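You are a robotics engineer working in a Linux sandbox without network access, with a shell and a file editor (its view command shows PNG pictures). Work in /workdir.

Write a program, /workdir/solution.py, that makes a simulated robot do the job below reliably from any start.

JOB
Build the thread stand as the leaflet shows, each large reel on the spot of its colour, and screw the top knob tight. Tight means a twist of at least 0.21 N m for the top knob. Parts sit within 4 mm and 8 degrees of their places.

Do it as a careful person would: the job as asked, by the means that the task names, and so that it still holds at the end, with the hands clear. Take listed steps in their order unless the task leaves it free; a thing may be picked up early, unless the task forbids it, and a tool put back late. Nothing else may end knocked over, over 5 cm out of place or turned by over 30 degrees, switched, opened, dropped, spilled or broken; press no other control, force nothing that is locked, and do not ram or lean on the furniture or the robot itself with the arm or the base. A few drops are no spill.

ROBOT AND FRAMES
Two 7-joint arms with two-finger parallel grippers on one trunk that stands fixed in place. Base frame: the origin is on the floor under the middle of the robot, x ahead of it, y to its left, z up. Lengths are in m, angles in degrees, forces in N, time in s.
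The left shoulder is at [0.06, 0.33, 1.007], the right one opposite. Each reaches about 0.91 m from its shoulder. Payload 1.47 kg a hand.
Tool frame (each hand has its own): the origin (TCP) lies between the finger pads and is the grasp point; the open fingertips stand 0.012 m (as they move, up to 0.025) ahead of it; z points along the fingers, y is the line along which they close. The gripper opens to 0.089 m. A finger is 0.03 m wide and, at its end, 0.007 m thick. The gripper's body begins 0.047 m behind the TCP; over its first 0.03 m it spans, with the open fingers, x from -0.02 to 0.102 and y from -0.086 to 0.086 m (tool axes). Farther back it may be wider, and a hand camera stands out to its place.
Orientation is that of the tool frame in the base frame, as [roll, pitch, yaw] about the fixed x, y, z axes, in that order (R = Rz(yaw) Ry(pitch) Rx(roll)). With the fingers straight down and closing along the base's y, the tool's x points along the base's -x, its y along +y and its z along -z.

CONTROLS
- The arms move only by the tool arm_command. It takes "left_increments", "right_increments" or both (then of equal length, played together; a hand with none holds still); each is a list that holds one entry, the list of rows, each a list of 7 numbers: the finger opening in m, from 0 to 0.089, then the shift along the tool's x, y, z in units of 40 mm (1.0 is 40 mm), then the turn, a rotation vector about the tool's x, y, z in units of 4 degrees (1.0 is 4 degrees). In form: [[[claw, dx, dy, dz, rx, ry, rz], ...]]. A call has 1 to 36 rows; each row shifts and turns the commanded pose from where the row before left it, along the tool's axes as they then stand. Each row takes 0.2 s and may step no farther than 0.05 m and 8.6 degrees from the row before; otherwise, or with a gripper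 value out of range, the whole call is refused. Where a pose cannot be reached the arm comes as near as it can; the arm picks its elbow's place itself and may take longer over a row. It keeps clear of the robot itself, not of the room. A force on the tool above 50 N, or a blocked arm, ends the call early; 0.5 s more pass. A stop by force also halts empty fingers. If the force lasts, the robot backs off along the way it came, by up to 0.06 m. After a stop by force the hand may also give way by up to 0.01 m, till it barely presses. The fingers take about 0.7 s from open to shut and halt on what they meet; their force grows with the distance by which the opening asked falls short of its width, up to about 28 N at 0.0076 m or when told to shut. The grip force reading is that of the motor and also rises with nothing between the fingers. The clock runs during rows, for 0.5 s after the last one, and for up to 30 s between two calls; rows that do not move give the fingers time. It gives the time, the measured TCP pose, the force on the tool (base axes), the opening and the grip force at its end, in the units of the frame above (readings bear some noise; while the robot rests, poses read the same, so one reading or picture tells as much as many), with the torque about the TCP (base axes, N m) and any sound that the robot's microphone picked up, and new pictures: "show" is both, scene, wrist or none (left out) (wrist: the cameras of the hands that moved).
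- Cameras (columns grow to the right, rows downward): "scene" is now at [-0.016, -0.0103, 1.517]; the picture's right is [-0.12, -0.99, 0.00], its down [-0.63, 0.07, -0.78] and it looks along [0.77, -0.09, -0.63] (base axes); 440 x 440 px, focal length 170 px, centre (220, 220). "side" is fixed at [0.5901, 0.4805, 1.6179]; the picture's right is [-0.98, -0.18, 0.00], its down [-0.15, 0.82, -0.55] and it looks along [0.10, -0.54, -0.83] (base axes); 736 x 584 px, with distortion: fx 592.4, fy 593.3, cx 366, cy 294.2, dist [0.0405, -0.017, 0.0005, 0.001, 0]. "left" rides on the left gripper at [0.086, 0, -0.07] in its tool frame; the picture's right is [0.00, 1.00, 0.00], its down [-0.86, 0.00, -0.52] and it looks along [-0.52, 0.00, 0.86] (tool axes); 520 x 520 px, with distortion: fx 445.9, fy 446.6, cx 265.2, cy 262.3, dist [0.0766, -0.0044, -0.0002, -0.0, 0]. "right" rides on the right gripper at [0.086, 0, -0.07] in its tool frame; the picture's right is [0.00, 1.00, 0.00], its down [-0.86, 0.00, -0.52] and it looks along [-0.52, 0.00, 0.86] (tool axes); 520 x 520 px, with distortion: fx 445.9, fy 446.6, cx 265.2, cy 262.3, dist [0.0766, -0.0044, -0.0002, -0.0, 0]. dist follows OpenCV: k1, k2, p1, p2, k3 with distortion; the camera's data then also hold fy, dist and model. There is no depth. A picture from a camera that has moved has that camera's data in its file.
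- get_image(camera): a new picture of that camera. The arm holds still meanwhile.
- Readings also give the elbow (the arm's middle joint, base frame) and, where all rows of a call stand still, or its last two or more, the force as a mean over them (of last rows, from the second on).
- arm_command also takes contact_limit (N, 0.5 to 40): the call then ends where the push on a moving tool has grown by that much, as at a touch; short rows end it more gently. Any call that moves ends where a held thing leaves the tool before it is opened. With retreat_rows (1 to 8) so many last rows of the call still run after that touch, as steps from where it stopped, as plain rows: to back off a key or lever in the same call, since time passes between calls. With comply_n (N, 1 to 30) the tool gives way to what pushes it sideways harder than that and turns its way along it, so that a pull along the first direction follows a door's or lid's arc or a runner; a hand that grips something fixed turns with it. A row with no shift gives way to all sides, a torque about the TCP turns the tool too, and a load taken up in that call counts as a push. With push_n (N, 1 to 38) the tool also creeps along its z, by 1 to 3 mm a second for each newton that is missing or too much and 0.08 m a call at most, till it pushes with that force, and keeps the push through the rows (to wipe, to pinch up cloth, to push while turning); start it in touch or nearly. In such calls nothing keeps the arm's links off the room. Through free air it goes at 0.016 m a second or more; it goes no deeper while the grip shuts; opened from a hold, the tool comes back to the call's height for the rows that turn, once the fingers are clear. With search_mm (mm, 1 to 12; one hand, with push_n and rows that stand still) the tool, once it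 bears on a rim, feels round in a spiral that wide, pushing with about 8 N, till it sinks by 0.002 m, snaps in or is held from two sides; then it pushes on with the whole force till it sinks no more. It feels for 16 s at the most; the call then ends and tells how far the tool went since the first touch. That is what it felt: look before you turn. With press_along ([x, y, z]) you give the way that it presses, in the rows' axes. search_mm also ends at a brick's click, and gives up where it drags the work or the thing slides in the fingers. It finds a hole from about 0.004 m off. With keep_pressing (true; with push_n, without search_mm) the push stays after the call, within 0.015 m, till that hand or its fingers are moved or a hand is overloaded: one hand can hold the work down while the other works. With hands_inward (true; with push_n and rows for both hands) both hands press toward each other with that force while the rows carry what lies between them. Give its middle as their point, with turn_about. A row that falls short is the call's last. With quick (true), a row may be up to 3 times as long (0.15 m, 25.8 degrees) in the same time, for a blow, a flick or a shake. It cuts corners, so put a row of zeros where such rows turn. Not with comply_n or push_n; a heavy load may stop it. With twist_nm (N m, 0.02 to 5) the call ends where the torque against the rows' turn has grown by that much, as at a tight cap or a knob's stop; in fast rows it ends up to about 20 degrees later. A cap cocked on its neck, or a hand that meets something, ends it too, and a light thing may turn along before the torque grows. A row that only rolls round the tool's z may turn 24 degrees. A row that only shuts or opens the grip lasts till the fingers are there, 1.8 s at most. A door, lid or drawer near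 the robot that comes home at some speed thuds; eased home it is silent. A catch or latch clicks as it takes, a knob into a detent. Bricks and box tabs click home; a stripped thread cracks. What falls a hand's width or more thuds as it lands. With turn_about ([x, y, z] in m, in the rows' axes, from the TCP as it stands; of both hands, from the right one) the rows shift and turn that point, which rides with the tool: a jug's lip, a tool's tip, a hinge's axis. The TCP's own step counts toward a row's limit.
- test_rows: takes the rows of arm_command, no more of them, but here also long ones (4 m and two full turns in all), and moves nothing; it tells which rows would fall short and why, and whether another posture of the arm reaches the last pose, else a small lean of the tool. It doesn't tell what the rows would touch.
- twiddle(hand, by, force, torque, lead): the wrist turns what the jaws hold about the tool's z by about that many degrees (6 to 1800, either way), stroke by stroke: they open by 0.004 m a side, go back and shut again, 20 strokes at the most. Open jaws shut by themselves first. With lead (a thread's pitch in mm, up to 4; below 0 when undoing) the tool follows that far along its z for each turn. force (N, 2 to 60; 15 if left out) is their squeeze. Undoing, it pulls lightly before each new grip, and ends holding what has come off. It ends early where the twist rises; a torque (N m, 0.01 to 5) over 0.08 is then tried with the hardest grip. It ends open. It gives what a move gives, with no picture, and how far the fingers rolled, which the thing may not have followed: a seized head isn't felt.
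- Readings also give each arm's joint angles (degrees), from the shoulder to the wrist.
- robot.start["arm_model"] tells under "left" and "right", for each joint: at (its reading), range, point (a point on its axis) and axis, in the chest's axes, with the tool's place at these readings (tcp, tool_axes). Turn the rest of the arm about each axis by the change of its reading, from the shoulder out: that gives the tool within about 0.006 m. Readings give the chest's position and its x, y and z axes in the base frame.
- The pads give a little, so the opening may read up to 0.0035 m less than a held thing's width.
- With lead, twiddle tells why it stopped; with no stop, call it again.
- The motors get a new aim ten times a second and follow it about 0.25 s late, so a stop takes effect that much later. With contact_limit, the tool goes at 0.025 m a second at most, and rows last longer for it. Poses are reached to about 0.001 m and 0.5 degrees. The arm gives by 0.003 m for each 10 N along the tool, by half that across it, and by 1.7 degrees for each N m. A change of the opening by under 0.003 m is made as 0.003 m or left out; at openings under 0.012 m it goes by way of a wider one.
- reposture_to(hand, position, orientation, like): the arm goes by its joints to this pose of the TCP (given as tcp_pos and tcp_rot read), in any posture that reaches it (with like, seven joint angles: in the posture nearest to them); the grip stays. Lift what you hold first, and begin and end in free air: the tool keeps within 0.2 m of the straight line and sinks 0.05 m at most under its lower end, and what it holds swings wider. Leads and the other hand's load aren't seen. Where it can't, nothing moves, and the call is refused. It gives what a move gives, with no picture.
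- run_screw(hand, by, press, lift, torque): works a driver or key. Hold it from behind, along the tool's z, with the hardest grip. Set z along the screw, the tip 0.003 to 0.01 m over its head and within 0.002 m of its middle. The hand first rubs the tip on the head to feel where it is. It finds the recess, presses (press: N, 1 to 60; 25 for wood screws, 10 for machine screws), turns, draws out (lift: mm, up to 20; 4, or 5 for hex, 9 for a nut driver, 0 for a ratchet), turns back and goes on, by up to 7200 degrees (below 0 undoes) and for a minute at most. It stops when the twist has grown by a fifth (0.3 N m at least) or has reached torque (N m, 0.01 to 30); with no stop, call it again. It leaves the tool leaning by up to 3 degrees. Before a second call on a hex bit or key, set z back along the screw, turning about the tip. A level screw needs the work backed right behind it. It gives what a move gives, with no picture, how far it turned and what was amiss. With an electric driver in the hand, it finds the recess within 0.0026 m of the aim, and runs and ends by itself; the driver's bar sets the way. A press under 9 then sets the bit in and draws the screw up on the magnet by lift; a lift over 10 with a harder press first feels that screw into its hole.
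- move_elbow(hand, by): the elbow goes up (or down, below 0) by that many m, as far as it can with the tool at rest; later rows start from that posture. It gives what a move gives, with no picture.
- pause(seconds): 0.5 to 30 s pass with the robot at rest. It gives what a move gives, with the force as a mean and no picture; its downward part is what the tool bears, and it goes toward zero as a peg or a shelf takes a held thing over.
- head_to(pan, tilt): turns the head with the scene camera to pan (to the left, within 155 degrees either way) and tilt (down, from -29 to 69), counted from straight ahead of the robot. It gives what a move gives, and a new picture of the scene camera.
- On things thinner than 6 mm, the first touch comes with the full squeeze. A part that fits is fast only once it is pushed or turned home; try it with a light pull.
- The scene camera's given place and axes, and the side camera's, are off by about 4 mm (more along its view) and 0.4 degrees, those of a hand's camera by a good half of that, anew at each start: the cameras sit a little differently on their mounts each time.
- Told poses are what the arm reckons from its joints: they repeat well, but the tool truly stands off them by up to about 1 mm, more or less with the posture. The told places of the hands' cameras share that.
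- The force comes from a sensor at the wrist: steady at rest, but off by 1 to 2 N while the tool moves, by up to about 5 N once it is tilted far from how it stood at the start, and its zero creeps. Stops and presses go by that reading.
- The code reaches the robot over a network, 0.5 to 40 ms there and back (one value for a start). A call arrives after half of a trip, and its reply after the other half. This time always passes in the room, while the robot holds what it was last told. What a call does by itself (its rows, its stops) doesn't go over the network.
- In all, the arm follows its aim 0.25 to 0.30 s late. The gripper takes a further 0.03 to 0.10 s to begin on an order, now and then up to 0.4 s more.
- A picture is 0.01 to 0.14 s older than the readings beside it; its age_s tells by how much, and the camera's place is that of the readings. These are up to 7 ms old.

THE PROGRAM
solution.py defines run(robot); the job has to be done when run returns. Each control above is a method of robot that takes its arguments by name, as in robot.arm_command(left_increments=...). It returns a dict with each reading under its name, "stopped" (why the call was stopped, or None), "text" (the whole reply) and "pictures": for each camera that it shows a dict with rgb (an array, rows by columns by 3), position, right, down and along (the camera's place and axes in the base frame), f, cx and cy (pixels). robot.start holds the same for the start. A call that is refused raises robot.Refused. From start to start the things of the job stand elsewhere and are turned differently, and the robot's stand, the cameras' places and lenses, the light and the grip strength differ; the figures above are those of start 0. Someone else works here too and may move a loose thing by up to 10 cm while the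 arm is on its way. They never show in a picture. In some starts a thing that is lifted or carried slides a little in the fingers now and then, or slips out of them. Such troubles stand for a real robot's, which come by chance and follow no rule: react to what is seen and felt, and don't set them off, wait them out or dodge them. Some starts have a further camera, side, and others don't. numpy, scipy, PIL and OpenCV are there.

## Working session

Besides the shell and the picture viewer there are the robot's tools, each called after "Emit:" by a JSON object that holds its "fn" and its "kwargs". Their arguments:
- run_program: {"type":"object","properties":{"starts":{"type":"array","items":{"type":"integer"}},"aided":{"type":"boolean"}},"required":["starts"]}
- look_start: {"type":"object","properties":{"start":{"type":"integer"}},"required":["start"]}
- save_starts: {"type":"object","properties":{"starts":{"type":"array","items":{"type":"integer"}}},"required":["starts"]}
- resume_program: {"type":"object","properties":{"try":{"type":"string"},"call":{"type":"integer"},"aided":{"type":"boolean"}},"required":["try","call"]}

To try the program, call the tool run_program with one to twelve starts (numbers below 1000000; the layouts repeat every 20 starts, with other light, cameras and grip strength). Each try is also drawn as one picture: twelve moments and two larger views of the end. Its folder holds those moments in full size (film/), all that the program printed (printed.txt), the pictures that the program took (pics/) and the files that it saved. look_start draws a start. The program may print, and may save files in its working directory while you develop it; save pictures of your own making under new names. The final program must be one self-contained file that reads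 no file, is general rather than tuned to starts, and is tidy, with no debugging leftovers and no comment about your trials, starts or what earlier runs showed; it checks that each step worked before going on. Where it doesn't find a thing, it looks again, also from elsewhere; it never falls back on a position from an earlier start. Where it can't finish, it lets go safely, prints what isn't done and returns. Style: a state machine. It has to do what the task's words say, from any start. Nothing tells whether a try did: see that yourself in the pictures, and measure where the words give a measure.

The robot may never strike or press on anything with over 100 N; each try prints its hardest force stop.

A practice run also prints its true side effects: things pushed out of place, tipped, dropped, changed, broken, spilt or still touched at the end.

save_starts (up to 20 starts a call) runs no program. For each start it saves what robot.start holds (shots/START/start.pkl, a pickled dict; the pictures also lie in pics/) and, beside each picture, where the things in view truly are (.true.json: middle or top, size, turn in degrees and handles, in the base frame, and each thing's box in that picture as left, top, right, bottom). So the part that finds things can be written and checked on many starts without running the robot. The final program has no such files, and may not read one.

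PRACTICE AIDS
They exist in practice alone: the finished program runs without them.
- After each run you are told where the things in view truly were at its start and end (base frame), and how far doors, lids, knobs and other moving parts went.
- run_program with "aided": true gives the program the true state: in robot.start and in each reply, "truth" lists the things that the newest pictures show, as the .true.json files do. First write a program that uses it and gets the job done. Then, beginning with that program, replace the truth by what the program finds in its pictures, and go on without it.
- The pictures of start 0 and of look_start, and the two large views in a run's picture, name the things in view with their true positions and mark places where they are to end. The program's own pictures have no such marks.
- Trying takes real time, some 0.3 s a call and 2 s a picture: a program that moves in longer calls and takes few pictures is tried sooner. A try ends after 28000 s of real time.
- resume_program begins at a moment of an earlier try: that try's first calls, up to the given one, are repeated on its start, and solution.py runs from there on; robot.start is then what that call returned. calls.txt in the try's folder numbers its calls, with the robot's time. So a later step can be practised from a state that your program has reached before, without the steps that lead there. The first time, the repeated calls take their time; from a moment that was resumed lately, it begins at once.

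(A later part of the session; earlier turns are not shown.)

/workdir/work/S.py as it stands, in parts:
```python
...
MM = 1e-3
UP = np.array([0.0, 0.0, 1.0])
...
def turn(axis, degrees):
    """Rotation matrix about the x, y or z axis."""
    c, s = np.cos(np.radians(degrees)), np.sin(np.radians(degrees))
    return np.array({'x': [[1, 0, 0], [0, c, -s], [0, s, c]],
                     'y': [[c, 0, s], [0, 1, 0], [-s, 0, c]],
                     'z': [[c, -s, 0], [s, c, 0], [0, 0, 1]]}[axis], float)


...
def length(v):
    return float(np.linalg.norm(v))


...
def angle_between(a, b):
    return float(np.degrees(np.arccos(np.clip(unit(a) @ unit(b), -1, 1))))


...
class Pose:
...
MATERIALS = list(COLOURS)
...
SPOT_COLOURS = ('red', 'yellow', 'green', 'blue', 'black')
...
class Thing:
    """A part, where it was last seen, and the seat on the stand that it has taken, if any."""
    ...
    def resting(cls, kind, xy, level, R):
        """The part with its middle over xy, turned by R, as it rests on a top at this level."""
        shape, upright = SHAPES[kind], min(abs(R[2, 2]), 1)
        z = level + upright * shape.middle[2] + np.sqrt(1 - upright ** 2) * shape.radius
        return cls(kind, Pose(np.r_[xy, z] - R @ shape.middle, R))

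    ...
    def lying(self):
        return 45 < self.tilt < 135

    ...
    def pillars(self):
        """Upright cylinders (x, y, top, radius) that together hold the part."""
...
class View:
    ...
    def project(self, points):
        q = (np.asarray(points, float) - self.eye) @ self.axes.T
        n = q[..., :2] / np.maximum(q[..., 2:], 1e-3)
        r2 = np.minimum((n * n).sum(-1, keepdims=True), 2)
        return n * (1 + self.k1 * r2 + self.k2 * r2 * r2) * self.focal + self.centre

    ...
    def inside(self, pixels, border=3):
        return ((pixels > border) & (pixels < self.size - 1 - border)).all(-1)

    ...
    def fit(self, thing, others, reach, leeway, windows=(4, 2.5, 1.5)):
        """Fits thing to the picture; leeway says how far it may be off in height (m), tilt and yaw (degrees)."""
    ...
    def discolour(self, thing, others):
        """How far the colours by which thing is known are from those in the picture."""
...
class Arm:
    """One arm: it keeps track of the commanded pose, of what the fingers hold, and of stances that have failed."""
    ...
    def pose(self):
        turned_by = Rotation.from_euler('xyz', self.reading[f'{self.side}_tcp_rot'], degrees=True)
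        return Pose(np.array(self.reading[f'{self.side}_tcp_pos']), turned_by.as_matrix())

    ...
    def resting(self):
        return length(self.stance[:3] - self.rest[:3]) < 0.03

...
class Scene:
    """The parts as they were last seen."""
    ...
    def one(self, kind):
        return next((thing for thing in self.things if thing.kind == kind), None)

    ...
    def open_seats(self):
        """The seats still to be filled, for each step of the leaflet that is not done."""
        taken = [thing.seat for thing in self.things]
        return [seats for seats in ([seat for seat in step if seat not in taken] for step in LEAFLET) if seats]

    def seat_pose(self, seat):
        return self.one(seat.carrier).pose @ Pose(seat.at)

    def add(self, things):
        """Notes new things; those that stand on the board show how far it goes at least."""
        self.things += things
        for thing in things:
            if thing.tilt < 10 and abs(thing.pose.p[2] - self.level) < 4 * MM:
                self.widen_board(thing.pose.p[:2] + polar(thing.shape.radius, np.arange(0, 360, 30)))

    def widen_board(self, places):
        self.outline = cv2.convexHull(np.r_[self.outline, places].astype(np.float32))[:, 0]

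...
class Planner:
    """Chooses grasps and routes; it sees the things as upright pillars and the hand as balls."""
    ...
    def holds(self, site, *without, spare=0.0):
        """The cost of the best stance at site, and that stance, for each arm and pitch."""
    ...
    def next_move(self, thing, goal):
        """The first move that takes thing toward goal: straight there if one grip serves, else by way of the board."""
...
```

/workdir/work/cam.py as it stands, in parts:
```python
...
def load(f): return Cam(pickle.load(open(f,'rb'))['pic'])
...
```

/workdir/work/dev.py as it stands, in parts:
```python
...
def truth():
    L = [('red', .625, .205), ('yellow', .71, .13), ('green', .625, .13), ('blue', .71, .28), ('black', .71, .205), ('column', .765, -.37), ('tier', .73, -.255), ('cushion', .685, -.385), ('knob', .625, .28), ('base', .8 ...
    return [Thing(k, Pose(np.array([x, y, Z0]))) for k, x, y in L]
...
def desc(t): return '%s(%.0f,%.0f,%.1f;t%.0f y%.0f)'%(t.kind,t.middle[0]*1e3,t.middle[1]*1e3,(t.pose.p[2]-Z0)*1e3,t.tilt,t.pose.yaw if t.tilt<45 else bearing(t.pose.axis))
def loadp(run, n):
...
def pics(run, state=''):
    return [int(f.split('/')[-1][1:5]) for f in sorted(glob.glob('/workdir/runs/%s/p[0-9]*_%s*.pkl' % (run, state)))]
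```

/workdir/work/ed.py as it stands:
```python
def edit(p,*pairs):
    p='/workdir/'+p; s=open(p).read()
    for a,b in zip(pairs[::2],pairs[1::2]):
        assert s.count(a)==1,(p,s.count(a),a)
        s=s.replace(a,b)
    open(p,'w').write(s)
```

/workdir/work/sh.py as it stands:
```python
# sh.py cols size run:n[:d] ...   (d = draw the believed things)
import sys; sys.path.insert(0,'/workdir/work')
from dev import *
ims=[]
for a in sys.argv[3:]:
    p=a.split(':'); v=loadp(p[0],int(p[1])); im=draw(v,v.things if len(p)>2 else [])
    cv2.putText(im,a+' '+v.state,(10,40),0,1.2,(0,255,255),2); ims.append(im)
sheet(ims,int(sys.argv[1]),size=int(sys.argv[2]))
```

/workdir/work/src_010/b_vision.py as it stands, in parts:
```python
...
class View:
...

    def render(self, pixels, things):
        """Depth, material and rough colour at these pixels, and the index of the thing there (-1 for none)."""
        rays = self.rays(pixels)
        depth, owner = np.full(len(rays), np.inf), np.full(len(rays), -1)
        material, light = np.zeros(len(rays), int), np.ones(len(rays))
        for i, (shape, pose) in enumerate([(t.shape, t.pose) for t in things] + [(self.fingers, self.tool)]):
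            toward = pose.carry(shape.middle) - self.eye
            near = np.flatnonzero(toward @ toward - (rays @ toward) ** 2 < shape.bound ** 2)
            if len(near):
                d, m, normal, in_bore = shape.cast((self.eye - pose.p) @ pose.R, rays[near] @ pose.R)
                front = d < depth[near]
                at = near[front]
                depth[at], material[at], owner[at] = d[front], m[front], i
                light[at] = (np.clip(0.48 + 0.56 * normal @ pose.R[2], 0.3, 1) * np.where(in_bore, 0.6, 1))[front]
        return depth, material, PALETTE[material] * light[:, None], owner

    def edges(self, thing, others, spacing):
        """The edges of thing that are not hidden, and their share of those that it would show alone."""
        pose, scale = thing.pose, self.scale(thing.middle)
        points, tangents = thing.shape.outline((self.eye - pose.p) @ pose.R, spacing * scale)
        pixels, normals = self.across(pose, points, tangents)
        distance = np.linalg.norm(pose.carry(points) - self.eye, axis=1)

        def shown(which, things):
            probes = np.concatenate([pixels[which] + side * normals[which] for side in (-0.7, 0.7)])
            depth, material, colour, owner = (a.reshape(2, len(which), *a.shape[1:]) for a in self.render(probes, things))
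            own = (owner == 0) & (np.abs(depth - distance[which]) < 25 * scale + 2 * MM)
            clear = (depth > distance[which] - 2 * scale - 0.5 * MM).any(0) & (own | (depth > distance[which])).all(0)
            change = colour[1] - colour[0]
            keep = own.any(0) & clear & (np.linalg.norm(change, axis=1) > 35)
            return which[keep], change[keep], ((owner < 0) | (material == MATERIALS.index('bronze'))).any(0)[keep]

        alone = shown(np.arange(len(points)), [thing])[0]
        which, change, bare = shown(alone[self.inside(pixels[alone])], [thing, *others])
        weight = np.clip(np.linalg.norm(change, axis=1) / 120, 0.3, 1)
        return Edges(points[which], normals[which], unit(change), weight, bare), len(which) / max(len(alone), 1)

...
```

View /workdir/work/a.png

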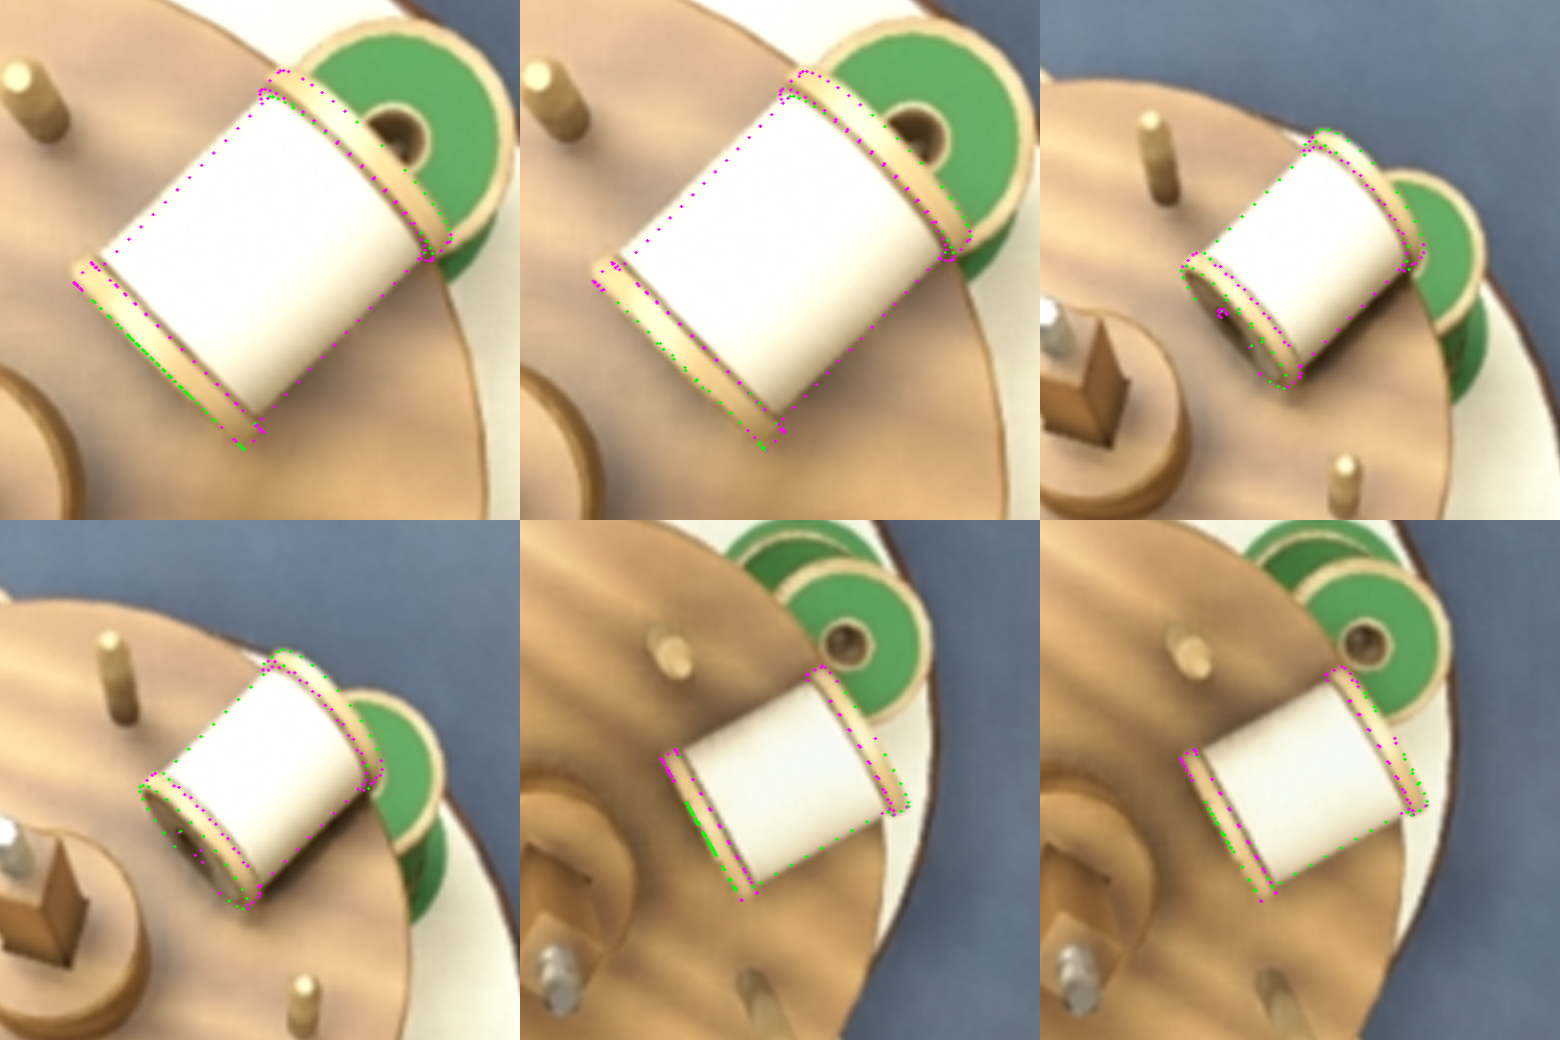

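```bash
cd /workdir; grep -n -E "^== |SETBACK|DROP" runs/010_start31/log.txt | sed -n '30,60p' | cut -c1-190; 
```

```text
173:== lower t159 right red(592.4,-68.3,832.2;t0.1 y-15) pitch35 -> red reel red(592.2,-68.5,771.8;t0.0 y-0)
176:== release t163 right red(591.9,-68.3,771.7;t0.2 y-15) pitch35 -> red reel red(592.2,-68.5,771.8;t0.0 y-0)
184:== choose t165 right red(592.1,-68.4,771.7;t0.0 y-15) pitch35 -> red reel red(592.2,-68.5,771.8;t0.0 y-0)
185:== approach t165 left black(711.3,204.4,747.9;t0.1 y0) pitch47 -> black reel black(644.9,3.3,771.7;t0.0 y-0)
199:== grasp t177 left black(709.8,203.8,750.2;t0.1 y0) pitch47 -> black reel black(644.9,3.3,771.7;t0.0 y-0)
206:== carry t183 left black(709.6,203.2,750.2;t0.1 y0) pitch47 -> black reel black(644.9,3.3,771.7;t0.0 y-0)
209:== align t189 left black(642.5,3.4,831.2;t0.1 y-15) pitch47 -> black reel black(644.9,3.3,771.7;t0.0 y-0)
219:== lower t192 left black(643.4,1.6,832.0;t0.8 y-15) pitch47 -> black reel black(643.5,2.6,771.7;t0.0 y-0)
222:== release t195 left black(644.1,2.1,771.7;t0.7 y-15) pitch47 -> black reel black(643.5,2.6,771.7;t0.0 y-0)
230:== choose t198 left black(644.5,2.5,771.7;t0.0 y-15) pitch47 -> black reel black(643.5,2.6,771.7;t0.0 y-0)
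231:== approach t198 left blue(711.8,280.6,747.6;t0.2 y-0) pitch35 -> blue reel blue(728.6,-25.7,771.7;t0.0 y-0)
243:== grasp t206 left blue(709.6,279.1,748.8;t0.1 y-0) pitch35 -> blue reel blue(728.6,-25.7,771.7;t0.0 y-0)
250:== carry t211 left blue(709.6,279.3,748.8;t0.1 y-0) pitch35 -> blue reel blue(728.6,-25.7,771.7;t0.0 y-0)
259:   DROP blue(724.0,82.1,792.7;t32.1 y-43)
263:   SETBACK the left arm cannot go that way
264:== recover t220 left blue(724.0,82.2,792.7;t32.1 y-43) pitch35 -> blue reel blue(728.6,-25.7,771.7;t0.0 y-0)
269:   SETBACK the left hand did not arrive
270:== recover t223 
271:== choose t223 
272:== survey t223 
277:   SETBACK the left hand cannot rise
278:== recover t223 
279:== choose t223 
280:== survey t223 
285:   SETBACK the left hand cannot rise
286:== recover t223 
287:== choose t223 
288:== survey t223 
293:   SETBACK the left hand cannot rise
294:== recover t223 
295:== choose t223 
```

```bash
cd /workdir; cat > work/t26.py <<'E'
import sys; sys.path.insert(0,'/workdir/work')
from dev import *
from t23 import R
v=loadp('010_start29',368); sc=Scene(); sc.level=.7479; sc.add(v.things); sc.widen_board(np.array([(.571,-.477),(.571,.379),(.91,.379),(.91,-.477)]))
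P=Planner(sc,[Arm(R,'left'),Arm(R,'right')])
t=[t for t in sc.loose if t.kind=='small'][0]; print(desc(t))
c,st=P.holds(t,t); print(np.round(c,1)); 
seat=sc.open_seats()[0][0]; goal=Thing('small',sc.seat_pose(seat),seat); print(desc(goal))
c,st=P.holds(goal,t); print(np.round(c,1))
print(P.next_move(t,goal))
E
python3 work/t26.py
```

```text
Traceback (most recent call last):
  File "/workdir/work/t26.py", line 3, in <module>
    from t23 import R
  File "/workdir/work/t23.py", line 6, in <module>
    rng=np.random.default_rng(int(sys.argv[1]))
                                  ~~~~~~~~^^^
IndexError: list index out of range
```

```bash
cd /workdir; sed -n '250,277p' runs/010_start31/log.txt | grep -v "joints allow" | cut -c1-420; python3 work/t26.py 0
```

```text
== carry t211 left blue(709.6,279.3,748.8;t0.1 y-0) pitch35 -> blue reel blue(728.6,-25.7,771.7;t0.0 y-0)
   #138 t215 cpu0.0 w17 arm_com l n17  -> p(742.8,64.9,813.1) r(-179.8,-34.9,-43.5) gap36.0 F(0.2,1.0,0.6) T(-0.11,0.06,-0.10) J(-6,51,30,90,-18,13,-20) 
   #139 t216 cpu0.0 w3 arm_com l n2  -> p(742.4,64.4,842.2) r(-179.8,-34.9,-43.5) gap36.0 F(0.3,0.6,0.9) T(-0.05,0.10,-0.08) J(-7,48,32,91,-17,16,-19) 
   #140 t217 cpu0.0 w7 arm_com l n6  -> p(741.8,64.6,841.4) r(-179.7,-2.8,-43.6) gap36.0 F(-0.3,0.1,-0.4) T(-0.03,-0.05,-0.01) J(17,74,21,23,-20,82,-19) 
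   #141 t218 cpu0.0 w4 arm_com l n2  -> p(741.5,65.4,841.8) r(-179.8,-2.7,-43.1) gap36.0 F(-0.2,0.1,-0.1) T(-0.03,-0.04,-0.01) J(18,71,14,26,-13,80,-19) 
   DROP blue(724.0,82.1,792.7;t32.1 y-43)
   #142 t220 cpu0.0 w6 arm_com l n2  -> p(741.5,65.5,841.8) r(-179.8,-2.7,-43.1) gap56.0 F(-0.2,0.2,0.1) T(-0.03,-0.03,-0.01) J(18,71,14,26,-13,80,-19) 
   #143 test_rows: left hand would fall short: row 2 (row 2: the arm is stretched; short by 0.009 m and 0.0 degrees; no clear posture reaches the last pose from here; it does with the tool turned by [0.0, -15.0, 0.0] degrees about the base axes)
   SETBACK the left arm cannot go that way
== recover t220 left blue(724.0,82.2,792.7;t32.1 y-43) pitch35 -> blue reel blue(728.6,-25.7,771.7;t0.0 y-0)
   #144 t220 cpu0.0 w2 arm_com l n2  -> p(739.6,65.7,852.7) r(-179.8,-2.6,-43.1) gap56.0 F(-0.1,-0.1,0.0) T(0.02,-0.03,-0.01) J(19,72,12,23,-11,83,-20) 
   #145 t223 cpu0.0 w6 arm_com l n2  -> p(740.0,66.6,863.8) r(-180.0,-3.1,-43.2) gap56.0 F(-0.3,0.2,0.3) T(-0.04,-0.05,-0.01) J(19,70,9,26,-7,82,-21) 
   SETBACK the left hand did not arrive
== recover t223 
== choose t223 
== survey t223 
   #146 test_rows: left hand would fall short: row 1 (row 1: the arm is stretched; short by 0.019 m and 0.0 degrees; another posture of the arm reaches the last pose)
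   #147 test_rows: left hand would fall short: row 1 (row 1: the arm is stretched; short by 0.017 m and 0.0 degrees; another posture of the arm reaches the last pose)
   #148 test_rows: left hand would fall short: row 1 (row 1: the arm is stretched; short by 0.015 m and 0.0 degrees; another posture of the arm reaches the last pose)
   #149 test_rows: left hand would fall short: row 1 (row 1: the arm is stretched; short by 0.01 m and 0.0 degrees; another posture of the arm reaches the last pose)
   SETBACK the left hand cannot rise
small(626,-66,113.2;t0 y15)
[[inf 0.3 0.1 0.1 0.1 inf inf inf inf inf inf inf inf inf inf inf inf inf
  inf inf inf 1.9 1.9 2.6]
 [0.2 0.2 0.1 0.1 0.1 inf inf inf inf inf inf inf inf inf inf inf inf inf
  inf inf inf 2.1 2.1 2.6]]
small(720,-66,113.2;t0 y-0)
[[inf inf inf inf inf inf inf inf inf inf inf inf inf inf inf inf inf inf
  inf inf inf inf inf inf]
 [inf inf inf inf inf inf inf inf inf inf inf inf inf inf inf inf inf inf
  inf inf inf inf inf inf]]
None
```

```bash
cd /workdir; grep -n "pic " runs/010_start29/log.txt | awk '{print $2}' | tr '\n' ' '; ls runs/010_start29 | grep -E "survey|examine"; cat > work/t26.py <<'E'
import sys; sys.path.insert(0,'/workdir/work')
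from dev import *
from t23 import R
n=[p for p in pics('010_start29','approach') if p>max(pics('010_start29','survey'))][0]
v=loadp('010_start29',n); sc=Scene(); sc.level=.7479; sc.add(v.things); sc.widen_board(np.array([(.571,-.477),(.571,.379),(.91,.379),(.91,-.477)]))
P=Planner(sc,[Arm(R,'left'),Arm(R,'right')])
t=[t for t in sc.loose if t.kind=='small' and t.pose.p[2]>.8][0]; print(desc(t))
c,st=P.holds(t,t); print(np.round(c,1)); 
for seat in sc.open_seats()[0]:
    goal=Thing('small',sc.seat_pose(seat),seat); print(desc(goal))
    c,st=P.holds(goal,t); print(np.round(c[:,:6],1))
    print(bool(P.next_move(t,goal)))
print(np.round(sc.one('tier').pillars(),4))
E
python3 work/t26.py 0
```

```text
#4 #6 #8 #10 #13 #16 #19 #22 #27 #34 #38 #40 #42 #44 #46 #52 #59 #63 #65 #67 #69 #71 #73 #75 #78 #80 #82 #88 #101 #107 #113 #119 #127 #135 #142 #151 #157 #159 #166 #174 #194 #202 #207 #214 #223 #228 #235 #244 #250 #257 #265 #271 #276 #284 #302 #310 #316 #322 #331 #338 #340 #347 #355 #361 #368 p0008_survey.pkl
p0010_survey.pkl
p0013_survey.pkl
p0016_survey.pkl
p0019_survey.pkl
p0022_survey.pkl
p0027_examine.pkl
p0034_survey.pkl
p0038_survey.pkl
p0040_survey.pkl
p0042_survey.pkl
p0044_survey.pkl
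p0046_survey.pkl
p0052_examine.pkl
p0059_survey.pkl
p0063_survey.pkl
p0065_survey.pkl
p0067_survey.pkl
p0069_survey.pkl
p0071_survey.pkl
p0073_survey.pkl
p0075_survey.pkl
p0078_survey.pkl
p0080_survey.pkl
p0082_survey.pkl
p0194_survey.pkl
p0302_survey.pkl
small(710,-80,113.8;t0 y-0)
[[inf inf inf inf inf inf inf inf inf inf inf inf inf inf inf inf inf inf
  inf inf inf inf inf inf]
 [inf inf inf inf inf inf inf inf inf inf inf inf inf inf inf inf inf inf
  inf inf inf inf inf inf]]
small(721,-66,113.0;t0 y-0)
[[inf 2.6 2.  inf inf inf]
 [inf 1.2 2.1 inf inf inf]]
False
small(674,-19,113.0;t0 y-0)
[[inf 1.9 1.  0.5 0.9 inf]
 [inf 1.9 2.2 1.7 1.8 inf]]
False
small(627,-65,113.0;t0 y-0)
[[inf 1.4 0.6 0.1 0.5 inf]
 [2.  1.2 0.6 0.1 0.5 inf]]
False
small(673,-113,113.0;t0 y-0)
[[inf 2.8 2.4 2.3 2.7 inf]
 [3.  2.  1.2 0.7 1.1 inf]]
False
[[ 0.6265 -0.0653  0.8927  0.003 ]
 [ 0.6732 -0.1127  0.8927  0.003 ]
 [ 0.6735 -0.0657  0.8617  0.0657]
 [ 0.6735 -0.0657  0.8847  0.0162]
 [ 0.6738 -0.0187  0.8927  0.003 ]
 [ 0.7205 -0.066   0.8927  0.003 ]]
```

```bash
cd /workdir; for s in $(seq 28 39); do echo -n "$s: "; awk '/== approach/{exit} /pic /{n++} /^== /{printf "%s ", $2} END{print n}' runs/010_start$s/log.txt; done; for s in $(seq 16 27); do echo -n "$s: "; awk '/== approach/{exit} /pic /{n++} /^== /{printf "%s ", $2} END{print n}' runs/009_start$s/log.txt; done;  python3 work/sh.py 3 520 010_start29:8:d 010_start29:10:d 010_start29:13:d 010_start29:16:d 010_start29:27:d 010_start29:88:d
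```

```text
28: prepare find_base survey examine choose 5
29: prepare find_base survey examine choose survey examine choose survey examine choose 27
30: prepare find_base survey examine choose 5
31: prepare find_base survey examine choose 9
32: prepare find_base survey examine choose survey examine choose survey examine choose survey examine choose 35
33: prepare find_base survey examine choose 5
34: prepare find_base survey examine choose 5
35: prepare find_base survey examine choose 5
36: prepare find_base survey examine choose 5
37: prepare find_base survey examine choose survey examine choose 12
38: prepare find_base survey examine choose 5
39: prepare find_base survey examine choose 5
16: prepare find_base survey examine choose 5
17: prepare find_base survey examine choose 5
18: prepare find_base survey examine choose 5
19: prepare find_base survey examine choose 5
20: prepare find_base survey examine choose 9
21: prepare find_base survey examine choose 5
22: prepare find_base survey examine choose 5
23: prepare find_base survey examine choose 5
24: prepare find_base survey examine choose 5
25: prepare find_base survey examine choose 5
26: prepare find_base survey examine choose 5
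27: prepare find_base survey examine choose 5
```

View /workdir/work/a.png

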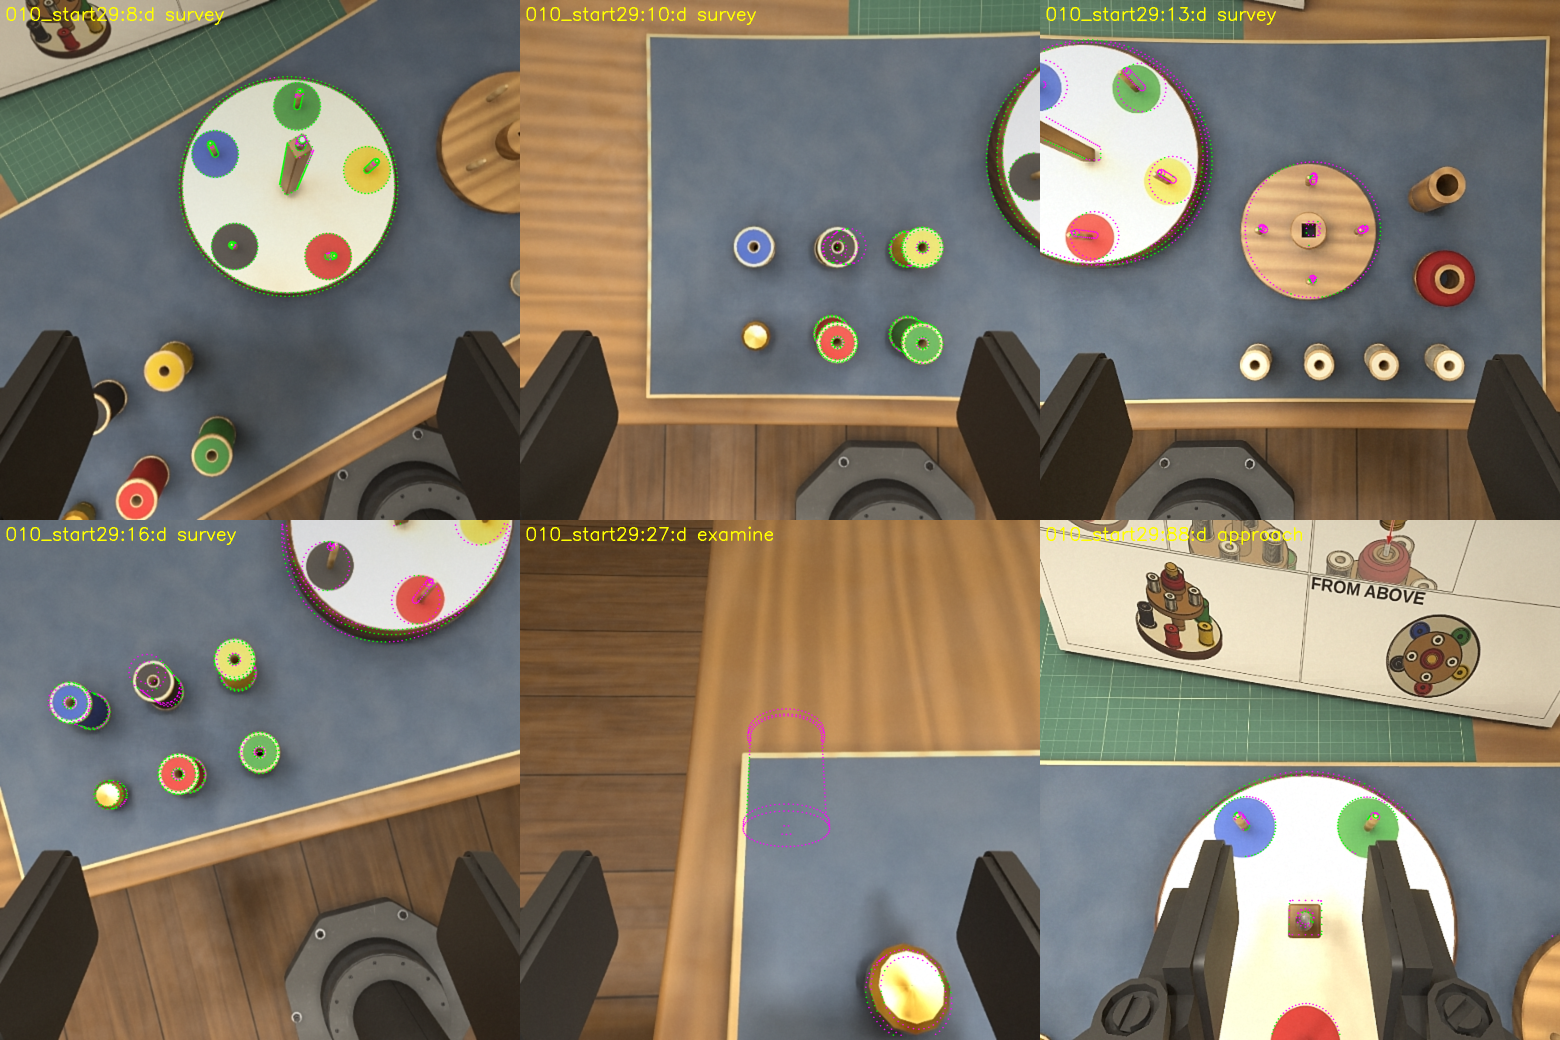

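```bash
cd /workdir; cat > work/t27.py <<'E'
import sys; sys.path.insert(0,'/workdir/work')
from dev import *
T0=truth()
for run in ('010_start29','010_start32','010_start37','010_start31','009_start20'):
    a=pics(run,'approach')[0]; last=None; print('==',run)
    for n in pics(run):
        if n>a: break
        v=loadp(run,n)
        bad=[desc(t) for t in v.things if not any(o.kind==t.kind and length(o.middle-t.middle)<.006 and t.tilt<10 for o in T0)]
        miss=[o.kind for o in T0 if not any(o.kind==t.kind and length(o.middle-t.middle)<.006 for t in v.things)]
        if (bad,miss)!=last and v.things: print(n,v.state,'bad',bad,'miss',miss if len(miss)<6 else len(miss))
        last=(bad,miss)
E
python3 work/t27.py
```

```text
== 010_start29
8 survey bad [] miss 13
10 survey bad ['column(710,198,-0.7;t0 y0)'] miss 9
13 survey bad ['column(711,201,-0.7;t0 y-0)'] miss 7
16 survey bad ['column(711,201,-0.7;t0 y-0)'] miss ['black', 'column']
27 examine bad ['column(711,201,-0.7;t0 y-0)', 'black(583,364,19.1;t91 y89)'] miss ['black', 'column']
34 survey bad ['column(711,201,-0.7;t0 y-0)'] miss ['black', 'column']
40 survey bad [] miss ['column']
52 examine bad ['column(528,307,9.3;t94 y1)'] miss ['column']
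59 survey bad [] miss ['column']
88 approach bad [] miss []
== 010_start32
8 survey bad [] miss 13
10 survey bad ['column(708,197,-0.3;t0 y0)'] miss 9
13 survey bad ['column(712,202,-0.3;t0 y-0)'] miss 7
16 survey bad ['column(712,202,-0.3;t0 y-0)'] miss ['black', 'column']
27 examine bad ['column(712,202,-0.3;t0 y-0)', 'black(583,364,19.6;t91 y90)'] miss ['black', 'column']
34 survey bad ['column(712,202,-0.3;t0 y-0)'] miss ['black', 'column']
40 survey bad [] miss ['column']
51 examine bad ['column(526,307,9.8;t94 y1)'] miss ['column']
58 survey bad [] miss ['column']
75 examine bad ['column(528,530,13.1;t89 y90)'] miss ['column']
82 survey bad [] miss ['column']
113 approach bad [] miss []
== 010_start37
8 survey bad [] miss 13
10 survey bad ['column(711,198,0.9;t0 y0)'] miss 9
13 survey bad ['column(711,198,0.9;t0 y0)'] miss 7
16 survey bad ['column(711,198,0.9;t0 y0)'] miss ['black', 'column']
25 survey bad ['black(583,365,20.4;t90 y90)'] miss ['black', 'column']
30 examine bad ['black(583,365,20.4;t90 y90)'] miss ['black']
38 survey bad [] miss ['black']
49 approach bad ['black(710,206,53.6;t178 y-28)'] miss []
== 010_start31
8 survey bad [] miss 13
10 survey bad ['column(712,199,0.2;t0 y0)'] miss 9
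13 survey bad ['column(710,205,0.2;t0 y-0)'] miss 7
16 survey bad ['column(710,205,0.2;t0 y-0)'] miss ['black', 'column']
25 survey bad [] miss ['column']
31 approach bad [] miss []
== 009_start20
8 survey bad [] miss 13
10 survey bad ['column(711,198,-0.0;t0 y0)'] miss 9
13 survey bad ['column(711,198,-0.0;t0 y0)'] miss 7
16 survey bad ['column(711,198,-0.0;t0 y0)'] miss ['black', 'column']
25 survey bad [] miss ['column']
32 approach bad [] miss []
```

```bash
cd /workdir; cat > work/t28.py <<'E'
import sys; sys.path.insert(0,'/workdir/work')
from dev import *
import collections
T0=truth(); S=collections.defaultdict(list)
for run in ['009_start%d'%i for i in range(16,28)]+['010_start%d'%i for i in range(28,40)]:
    a=pics(run,'approach')[0]
    for n in [p for p in pics(run,'survey') if p<a][:5]:
        v=loadp(run,n); T=truth(); b=[t for t in v.things if t.kind=='base'][0]
        for t in T: t.pose.p[2]=b.pose.p[2]
        for t in T:
            if t.kind=='base' or not v.inside(v.project(t.middle)): continue
            o=[x for x in T if x is not t]
            f=v.fit(t,o,8*MM,(MM,.3,5)); x=Thing(t.kind,f.pose)
            S[t.kind if t.kind not in SPOT_COLOURS else 'large'].append((f.in_view,f.score,f.least,v.discolour(x,o),angle_between(v.eye-t.middle,UP)))
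        for t in v.things:
            if t.kind=='column' and t.pose.p[1]>0 and t.tilt<10 and v.inside(v.project(t.middle)):
                o=[x for x in v.things if x is not t]; f=v.fit(t,o,6*MM,(.3*MM,.2,5)); print(run,n,'false column v%.2f s%.2f l%.2f d%.2f'%(f.in_view,f.score,f.least,v.discolour(Thing('column',f.pose),o)))
        if n==8:
            w=loadp(run,10)
            for t in w.things:
                if t.kind=='column' and t.pose.p[1]>0:
                    o=[x for x in w.things if x is not t]; f=v.fit(t,o,0,(.3*MM,.2,5)); print(run,n,'ORIGIN column v%.2f s%.2f l%.2f d%.2f n%d'%(f.in_view,f.score,f.least,v.discolour(t,o),f.support))
for k,a in S.items():
    a=np.array(a); g=a[a[:,0]>.7]
    print(k,len(a),len(g),'score',np.percentile(g[:,1],[0,5,50]).round(2),'least',np.percentile(g[:,2],[0,5,50]).round(2),'disc',np.percentile(g[:,3],[50,95,100]).round(3))
E
python3 work/t28.py
```

```text
Traceback (most recent call last):
  File "/workdir/work/t28.py", line 19, in <module>
    w=loadp(run,10)
  File "/workdir/work/dev.py", line 40, in loadp
    f = glob.glob('/workdir/runs/%s/p%04d_*.pkl' % (run, n))[0] if not run.startswith('/') else glob.glob('%s/p%04d_*.pkl' % (run, n))[0]
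        ~~~~~~~~~~~~~~~~~~~~~~~~~~~~~~~~~~~~~~~~~~~~~~~~~~~~^^^
IndexError: list index out of range
```

```bash
cd /workdir; sed -i 's/        if n==8:/        if n==pics(run,"survey")[0]:/; s/w=loadp(run,10)/w=loadp(run,pics(run,"survey")[1])/' work/t28.py; python3 work/t28.py
```

```text
009_start20 8 ORIGIN column v1.00 s0.77 l0.52 d0.15 n35
009_start20 10 false column v1.00 s0.50 l0.45 d0.18
009_start20 16 false column v1.00 s0.51 l0.40 d0.16
010_start29 8 ORIGIN column v1.00 s0.77 l0.55 d0.16 n32
010_start29 10 false column v1.00 s0.56 l0.50 d0.17
010_start29 16 false column v1.00 s0.54 l0.42 d0.17
010_start31 8 ORIGIN column v1.00 s0.74 l0.61 d0.17 n34
010_start31 10 false column v1.00 s0.56 l0.49 d0.18
010_start31 16 false column v1.00 s0.53 l0.41 d0.17
010_start32 8 ORIGIN column v1.00 s0.89 l0.75 d0.15 n35
010_start32 10 false column v1.00 s0.57 l0.50 d0.16
010_start32 16 false column v1.00 s0.49 l0.43 d0.16
010_start37 8 ORIGIN column v1.00 s0.82 l0.77 d0.12 n35
010_start37 10 false column v1.00 s0.54 l0.51 d0.15
010_start37 16 false column v1.00 s0.41 l0.37 d0.14
large 260 236 score [0.55 0.64 0.84] least [0.49 0.56 0.79] disc [0.047 0.094 0.164]
tier 51 39 score [0.76 0.77 0.82] least [0.68 0.69 0.75] disc [0.03 0.06 0.1 ]
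knob 29 29 score [0.61 0.69 0.91] least [0.49 0.63 0.86] disc [0.109 0.148 0.153]
column 24 24 score [0.83 0.83 0.86] least [0.69 0.72 0.77] disc [0.056 0.065 0.072]
cushion 24 24 score [0.85 0.87 0.93] least [0.73 0.8  0.91] disc [0.034 0.048 0.049]
small 121 121 score [0.75 0.78 0.82] least [0.68 0.71 0.79] disc [0.03  0.055 0.063]
```

```bash
cd /workdir; cat work/ed.py; python3 - <<'E'
import sys; sys.path.insert(0,'work')
from ed import edit
edit('src/b_vision.py',
'''    def render(self, pixels, things):
''','''    def render(self, pixels, things, fingers=True):
''',
'''[(t.shape, t.pose) for t in things] + [(self.fingers, self.tool)]):''','''[(t.shape, t.pose) for t in things] + [(self.fingers, self.tool)] * fingers):''',
'''        def shown(which, things):
''','''        def shown(which, *scenery):
''',
'''for a in self.render(probes, things))''','''for a in self.render(probes, *scenery))''',
'''        alone = shown(np.arange(len(points)), [thing])[0]''','''        alone = shown(np.arange(len(points)), [thing], False)[0]''')
E
cat > work/t29.py <<'E'
import sys; sys.path.insert(0,'/workdir/work')
from dev import *
import collections
T0=truth(); S=collections.defaultdict(list)
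for run in sys.argv[1:]:
    for n in pics(run):
        v=loadp(run,n)
        if v.state in ('align','find_base'): continue
        for t in v.things:
            if t.seat or t.kind=='base' or t is v.held or not v.inside(v.project(t.middle)) or angle_between(v.eye-t.middle,UP)>50: continue
            ok=any(o.kind==t.kind and length(o.middle-t.middle)<.006 and t.tilt<10 for o in T0)
            if not ok and not (t.kind=='column' and t.pose.p[1]>0): continue
            o=[x for x in v.things if x is not t]; f=v.fit(t,o,6*MM,(.3*MM,.2,5)); d=v.discolour(Thing(t.kind,f.pose),o)
            S[(t.kind,ok)].append((f.in_view,f.score,d,n))
            if f.in_view>.7 and (f.score-2*d<.33 or not ok): print(run,n,v.state,desc(t),ok,'v%.2f s%.2f d%.2f'%(f.in_view,f.score,d))
pickle.dump(dict(S),open('/tmp/t29_%s.pkl'%sys.argv[1],'wb'))
print(sum(len(a) for a in S.values()))
E
python3 work/t29.py 009_start{16..27} > /tmp/a.txt & python3 work/t29.py 010_start{28..39} > /tmp/b.txt; wait; cat /tmp/a.txt /tmp/b.txt
```

```text
def edit(p,*pairs):
    p='/workdir/'+p; s=open(p).read()
    for a,b in zip(pairs[::2],pairs[1::2]):
        assert s.count(a)==1,(p,s.count(a),a)
        s=s.replace(a,b)
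    open(p,'w').write(s)
009_start20 10 survey column(711,198,-0.0;t0 y0) False v1.00 s0.50 d0.18
009_start20 16 survey column(711,198,-0.0;t0 y0) False v1.00 s0.51 d0.16
009_start20 22 survey column(711,198,-0.0;t0 y0) False v0.94 s0.27 d0.17
009_start20 256 approach small(604,-385,0.1;t0 y0) True v1.00 s0.00 d0.13
009_start22 192 approach small(604,-205,-0.2;t0 y0) True v1.00 s0.01 d0.10
009_start24 302 approach small(604,-386,-0.3;t0 y-0) True v1.00 s0.01 d0.10
009_start26 175 release column(731,87,-3.8;t0 y0) False v1.00 s0.60 d0.06
009_start26 184 approach column(731,87,0.4;t0 y-0) False v1.00 s0.91 d0.10
511
010_start29 10 survey column(710,198,-0.7;t0 y0) False v1.00 s0.56 d0.17
010_start29 16 survey column(711,201,-0.7;t0 y-0) False v1.00 s0.54 d0.17
010_start29 22 survey column(711,201,-0.7;t0 y-0) False v0.94 s0.42 d0.17
010_start29 38 survey column(711,201,-0.7;t0 y-0) False v0.96 s0.37 d0.17
010_start29 52 examine column(528,307,9.3;t94 y1) False v1.00 s0.11 d0.09
010_start30 305 examine column(526,307,3.8;t86 y-180) False v1.00 s0.13 d0.09
010_start31 10 survey column(712,199,0.2;t0 y0) False v1.00 s0.56 d0.18
010_start31 16 survey column(710,205,0.2;t0 y-0) False v1.00 s0.53 d0.17
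010_start31 22 survey column(710,205,0.2;t0 y-0) False v0.97 s0.38 d0.18
010_start32 10 survey column(708,197,-0.3;t0 y0) False v1.00 s0.57 d0.16
010_start32 16 survey column(712,202,-0.3;t0 y-0) False v1.00 s0.49 d0.16
010_start32 22 survey column(712,202,-0.3;t0 y-0) False v1.00 s0.42 d0.16
010_start32 38 survey column(712,202,-0.3;t0 y-0) False v0.96 s0.36 d0.16
010_start32 51 examine column(526,307,9.8;t94 y1) False v1.00 s0.12 d0.09
010_start32 75 examine column(528,530,13.1;t89 y90) False v1.00 s0.06 d0.05
010_start33 354 approach knob(625,281,0.3;t0 y0) True v1.00 s0.02 d0.27
010_start36 230 release column(630,82,13.4;t90 y180) False v1.00 s0.94 d0.02
010_start36 239 approach column(630,81,13.0;t90 y-180) False v1.00 s0.83 d0.04
010_start36 262 approach column(630,82,-0.6;t0 y-119) False v1.00 s0.90 d0.07
010_start37 10 survey column(711,198,0.9;t0 y0) False v1.00 s0.54 d0.15
010_start37 16 survey column(711,198,0.9;t0 y0) False v1.00 s0.41 d0.14
010_start37 22 survey column(711,198,0.9;t0 y0) False v0.95 s0.24 d0.15
010_start37 252 approach small(605,-204,-0.8;t0 y0) True v1.00 s0.00 d0.13
010_start39 263 survey knob(624,281,-0.2;t0 y-0) True v1.00 s0.64 d0.17
1078
```

```bash
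cd /workdir; cat > work/t30.py <<'E'
import sys; sys.path.insert(0,'/workdir/work')
from dev import *
cases=[]
for run in ['010_start%d'%i for i in range(28,40)]:
    P=pics(run)
    for i,n in enumerate(P):
        v=loadp(run,n)
        if v.state=='examine':
            w=loadp(run,P[i+1]); s=loadp(run,P[i-1])
            for t in v.things:
                if 20<t.tilt<160:
                    u=[x for x in w.things if x.kind==t.kind and x.lying and length(x.middle-t.middle)<.02]
                    cases+=[(run,P[i-1],(u or [t])[0],bool(u)),(run,n,(u or [t])[0],bool(u))]
for n in (240,244,246): cases.append(('010_start38',n,Thing.resting('small',(.708,-.1),.8612,turn('z',150)@turn('y',90)),True))
pickle.dump([(r,n,t.kind,t.pose.p,t.pose.R,ok) for r,n,t,ok in cases],open('work/lying.pkl','wb'))
E
python3 work/t30.py; cat > work/t31.py <<'E'
import sys; sys.path.insert(0,'/workdir/work')
from dev import *
for r,n,k,p,R,ok in pickle.load(open('work/lying.pkl','rb')):
    v=loadp(r,n); t=Thing(k,Pose(p,R)); o=[x for x in v.things if not(x.kind==k and length(x.middle-t.middle)<.03)]
    t.pose=v.fit(t,o,6*MM,(3*MM,3,10)).pose
    f=v.fit(t,o,0,(3*MM,3,10)); print(r[-2:],n,v.state[:2],'OK ' if ok else 'bad',desc(t),'s%.2f l%.2f v%.2f n%d d%.2f'%(f.score,f.least,f.in_view,f.support,v.discolour(t,o)))
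E
python3 work/t31.py > /tmp/a.txt
python3 - <<'E'
import sys; sys.path.insert(0,'work')
from ed import edit
edit('src/b_vision.py','''            return which[keep], change[keep], ((owner < 0) | (material == MATERIALS.index('bronze'))).any(0)[keep]
''','''            bare = (owner < 0) | (material == MATERIALS.index('bronze')) | (owner > 0) & thing.lying
            return which[keep], change[keep], bare.any(0)[keep]
''')
E
python3 work/t31.py | awk '{print $6,$7}' > /tmp/b.txt
sed -i 's/| (owner > 0) \& thing.lying/| thing.lying/' src/b_vision.py;  python3 work/t31.py | awk '{print $7,$8}' > /tmp/c.txt
sed -i 's/| thing.lying$/| (owner > 0) \& thing.lying/' src/b_vision.py;  python3 work/t31.py | awk '{print $7,$8}' > /tmp/b.txt
paste /tmp/a.txt /tmp/b.txt /tmp/c.txt
```

```text
28 236 su OK  small(662,-246,13.6;t91 y50) s1.00 l1.00 v0.12 n13 d0.03	s1.00 l1.00	s1.00 l1.00
28 243 ex OK  small(660,-247,13.6;t91 y51) s0.81 l0.71 v1.00 n142 d0.03	s0.81 l0.71	s0.84 l0.78
29 22 su bad black(583,364,19.2;t91 y89) s0.66 l0.40 v1.00 n115 d0.10	s0.66 l0.40	s0.66 l0.40
29 27 ex bad black(582,359,19.2;t92 y90) s0.10 l0.00 v1.00 n22 d0.10	s0.10 l0.00	s0.10 l0.00
29 46 su bad column(528,307,9.3;t94 y1) s0.64 l0.56 v0.53 n31 d0.07	s0.64 l0.56	s0.64 l0.56
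29 52 ex bad column(524,311,10.2;t94 y-0) s0.12 l0.09 v1.00 n22 d0.09	s0.12 l0.09	s0.19 l0.05
30 58 su OK  green(659,115,17.0;t90 y106) s0.89 l0.83 v1.00 n135 d0.02	s0.89 l0.83	s0.91 l0.83
30 66 ex OK  green(659,113,15.9;t90 y106) s0.85 l0.83 v1.00 n278 d0.02	s0.85 l0.83	s0.87 l0.84
30 300 su bad column(526,308,3.7;t86 y-180) s0.67 l0.56 v0.64 n38 d0.07	s0.67 l0.56	s0.67 l0.55
30 305 ex bad column(524,313,4.0;t86 y179) s0.14 l0.08 v1.00 n23 d0.09	s0.14 l0.08	s0.18 l0.06
32 22 su bad black(583,364,19.9;t91 y90) s0.66 l0.40 v1.00 n114 d0.09	s0.66 l0.40	s0.66 l0.40
32 27 ex bad black(582,364,19.5;t91 y91) s0.08 l0.00 v1.00 n18 d0.11	s0.08 l0.00	s0.08 l0.00
32 46 su bad column(526,307,9.9;t94 y2) s0.62 l0.53 v0.51 n28 d0.06	s0.62 l0.53	s0.62 l0.53
32 51 ex bad column(522,304,9.5;t94 y3) s0.13 l0.04 v1.00 n23 d0.09	s0.13 l0.04	s0.17 l0.06
32 70 su bad column(528,530,12.6;t88 y89) s0.68 l0.49 v0.33 n19 d0.05	s0.68 l0.49	s0.68 l0.49
32 75 ex bad column(523,533,12.9;t88 y81) s0.08 l0.04 v1.00 n14 d0.05	s0.08 l0.04	s0.06 l0.00
34 58 su OK  yellow(599,65,16.7;t90 y72) s0.89 l0.84 v1.00 n150 d0.07	s0.89 l0.84	s0.89 l0.84
34 66 ex OK  yellow(598,66,18.1;t89 y72) s0.80 l0.76 v1.00 n241 d0.08	s0.80 l0.76	s0.81 l0.77
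34 438 su bad knob(615,-95,36.8;t87 y39) s0.72 l0.36 v0.71 n32 d0.15	s0.72 l0.36	s0.72 l0.36
34 443 ex bad knob(615,-95,37.4;t87 y37) s0.32 l0.17 v1.00 n30 d0.13	s0.34 l0.20	s0.34 l0.20
34 493 su bad knob(618,-99,37.0;t87 y37) s0.81 l0.45 v0.67 n34 d0.15	s0.81 l0.45	s0.81 l0.45
34 498 ex bad knob(617,-98,36.8;t87 y41) s0.26 l0.23 v0.95 n24 d0.13	s0.37 l0.25	s0.37 l0.25
35 270 su OK  small(699,-200,14.1;t89 y73) s0.68 l0.60 v0.98 n76 d0.03	s0.68 l0.60	s0.68 l0.61
35 277 ex OK  small(698,-202,15.5;t91 y72) s0.74 l0.64 v1.00 n126 d0.03	s0.74 l0.64	s0.76 l0.69
36 184 su OK  column(635,-211,12.3;t88 y-103) s0.85 l0.81 v1.00 n106 d0.03	s0.87 l0.85	s0.87 l0.85
36 191 ex OK  column(636,-210,14.2;t90 y-103) s0.92 l0.87 v1.00 n185 d0.03	s0.92 l0.87	s0.92 l0.87
37 25 su bad black(583,365,20.4;t90 y90) s0.00 l0.00 v0.00 n0 d0.10	s0.00 l0.00	s0.00 l0.00
37 30 ex bad black(583,361,20.5;t91 y90) s0.09 l0.00 v1.00 n20 d0.07	s0.09 l0.00	s0.09 l0.00
37 285 su OK  small(737,-226,14.7;t91 y114) s0.65 l0.57 v1.00 n77 d0.02	s0.65 l0.57	s0.66 l0.57
37 292 ex OK  small(737,-228,17.7;t94 y114) s0.75 l0.69 v1.00 n126 d0.05	s0.75 l0.69	s0.75 l0.69
38 240 su OK  small(708,-100,124.3;t89 y151) s0.39 l0.07 v0.93 n80 d0.04	s0.60 l0.55	s0.76 l0.66
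38 244 su OK  small(708,-100,125.8;t89 y149) s0.48 l0.33 v0.98 n51 d0.04	s0.67 l0.60	s0.71 l0.68
38 246 su OK  small(707,-100,126.3;t90 y149) s0.52 l0.47 v0.94 n77 d0.03	s0.67 l0.64	s0.73 l0.64
```

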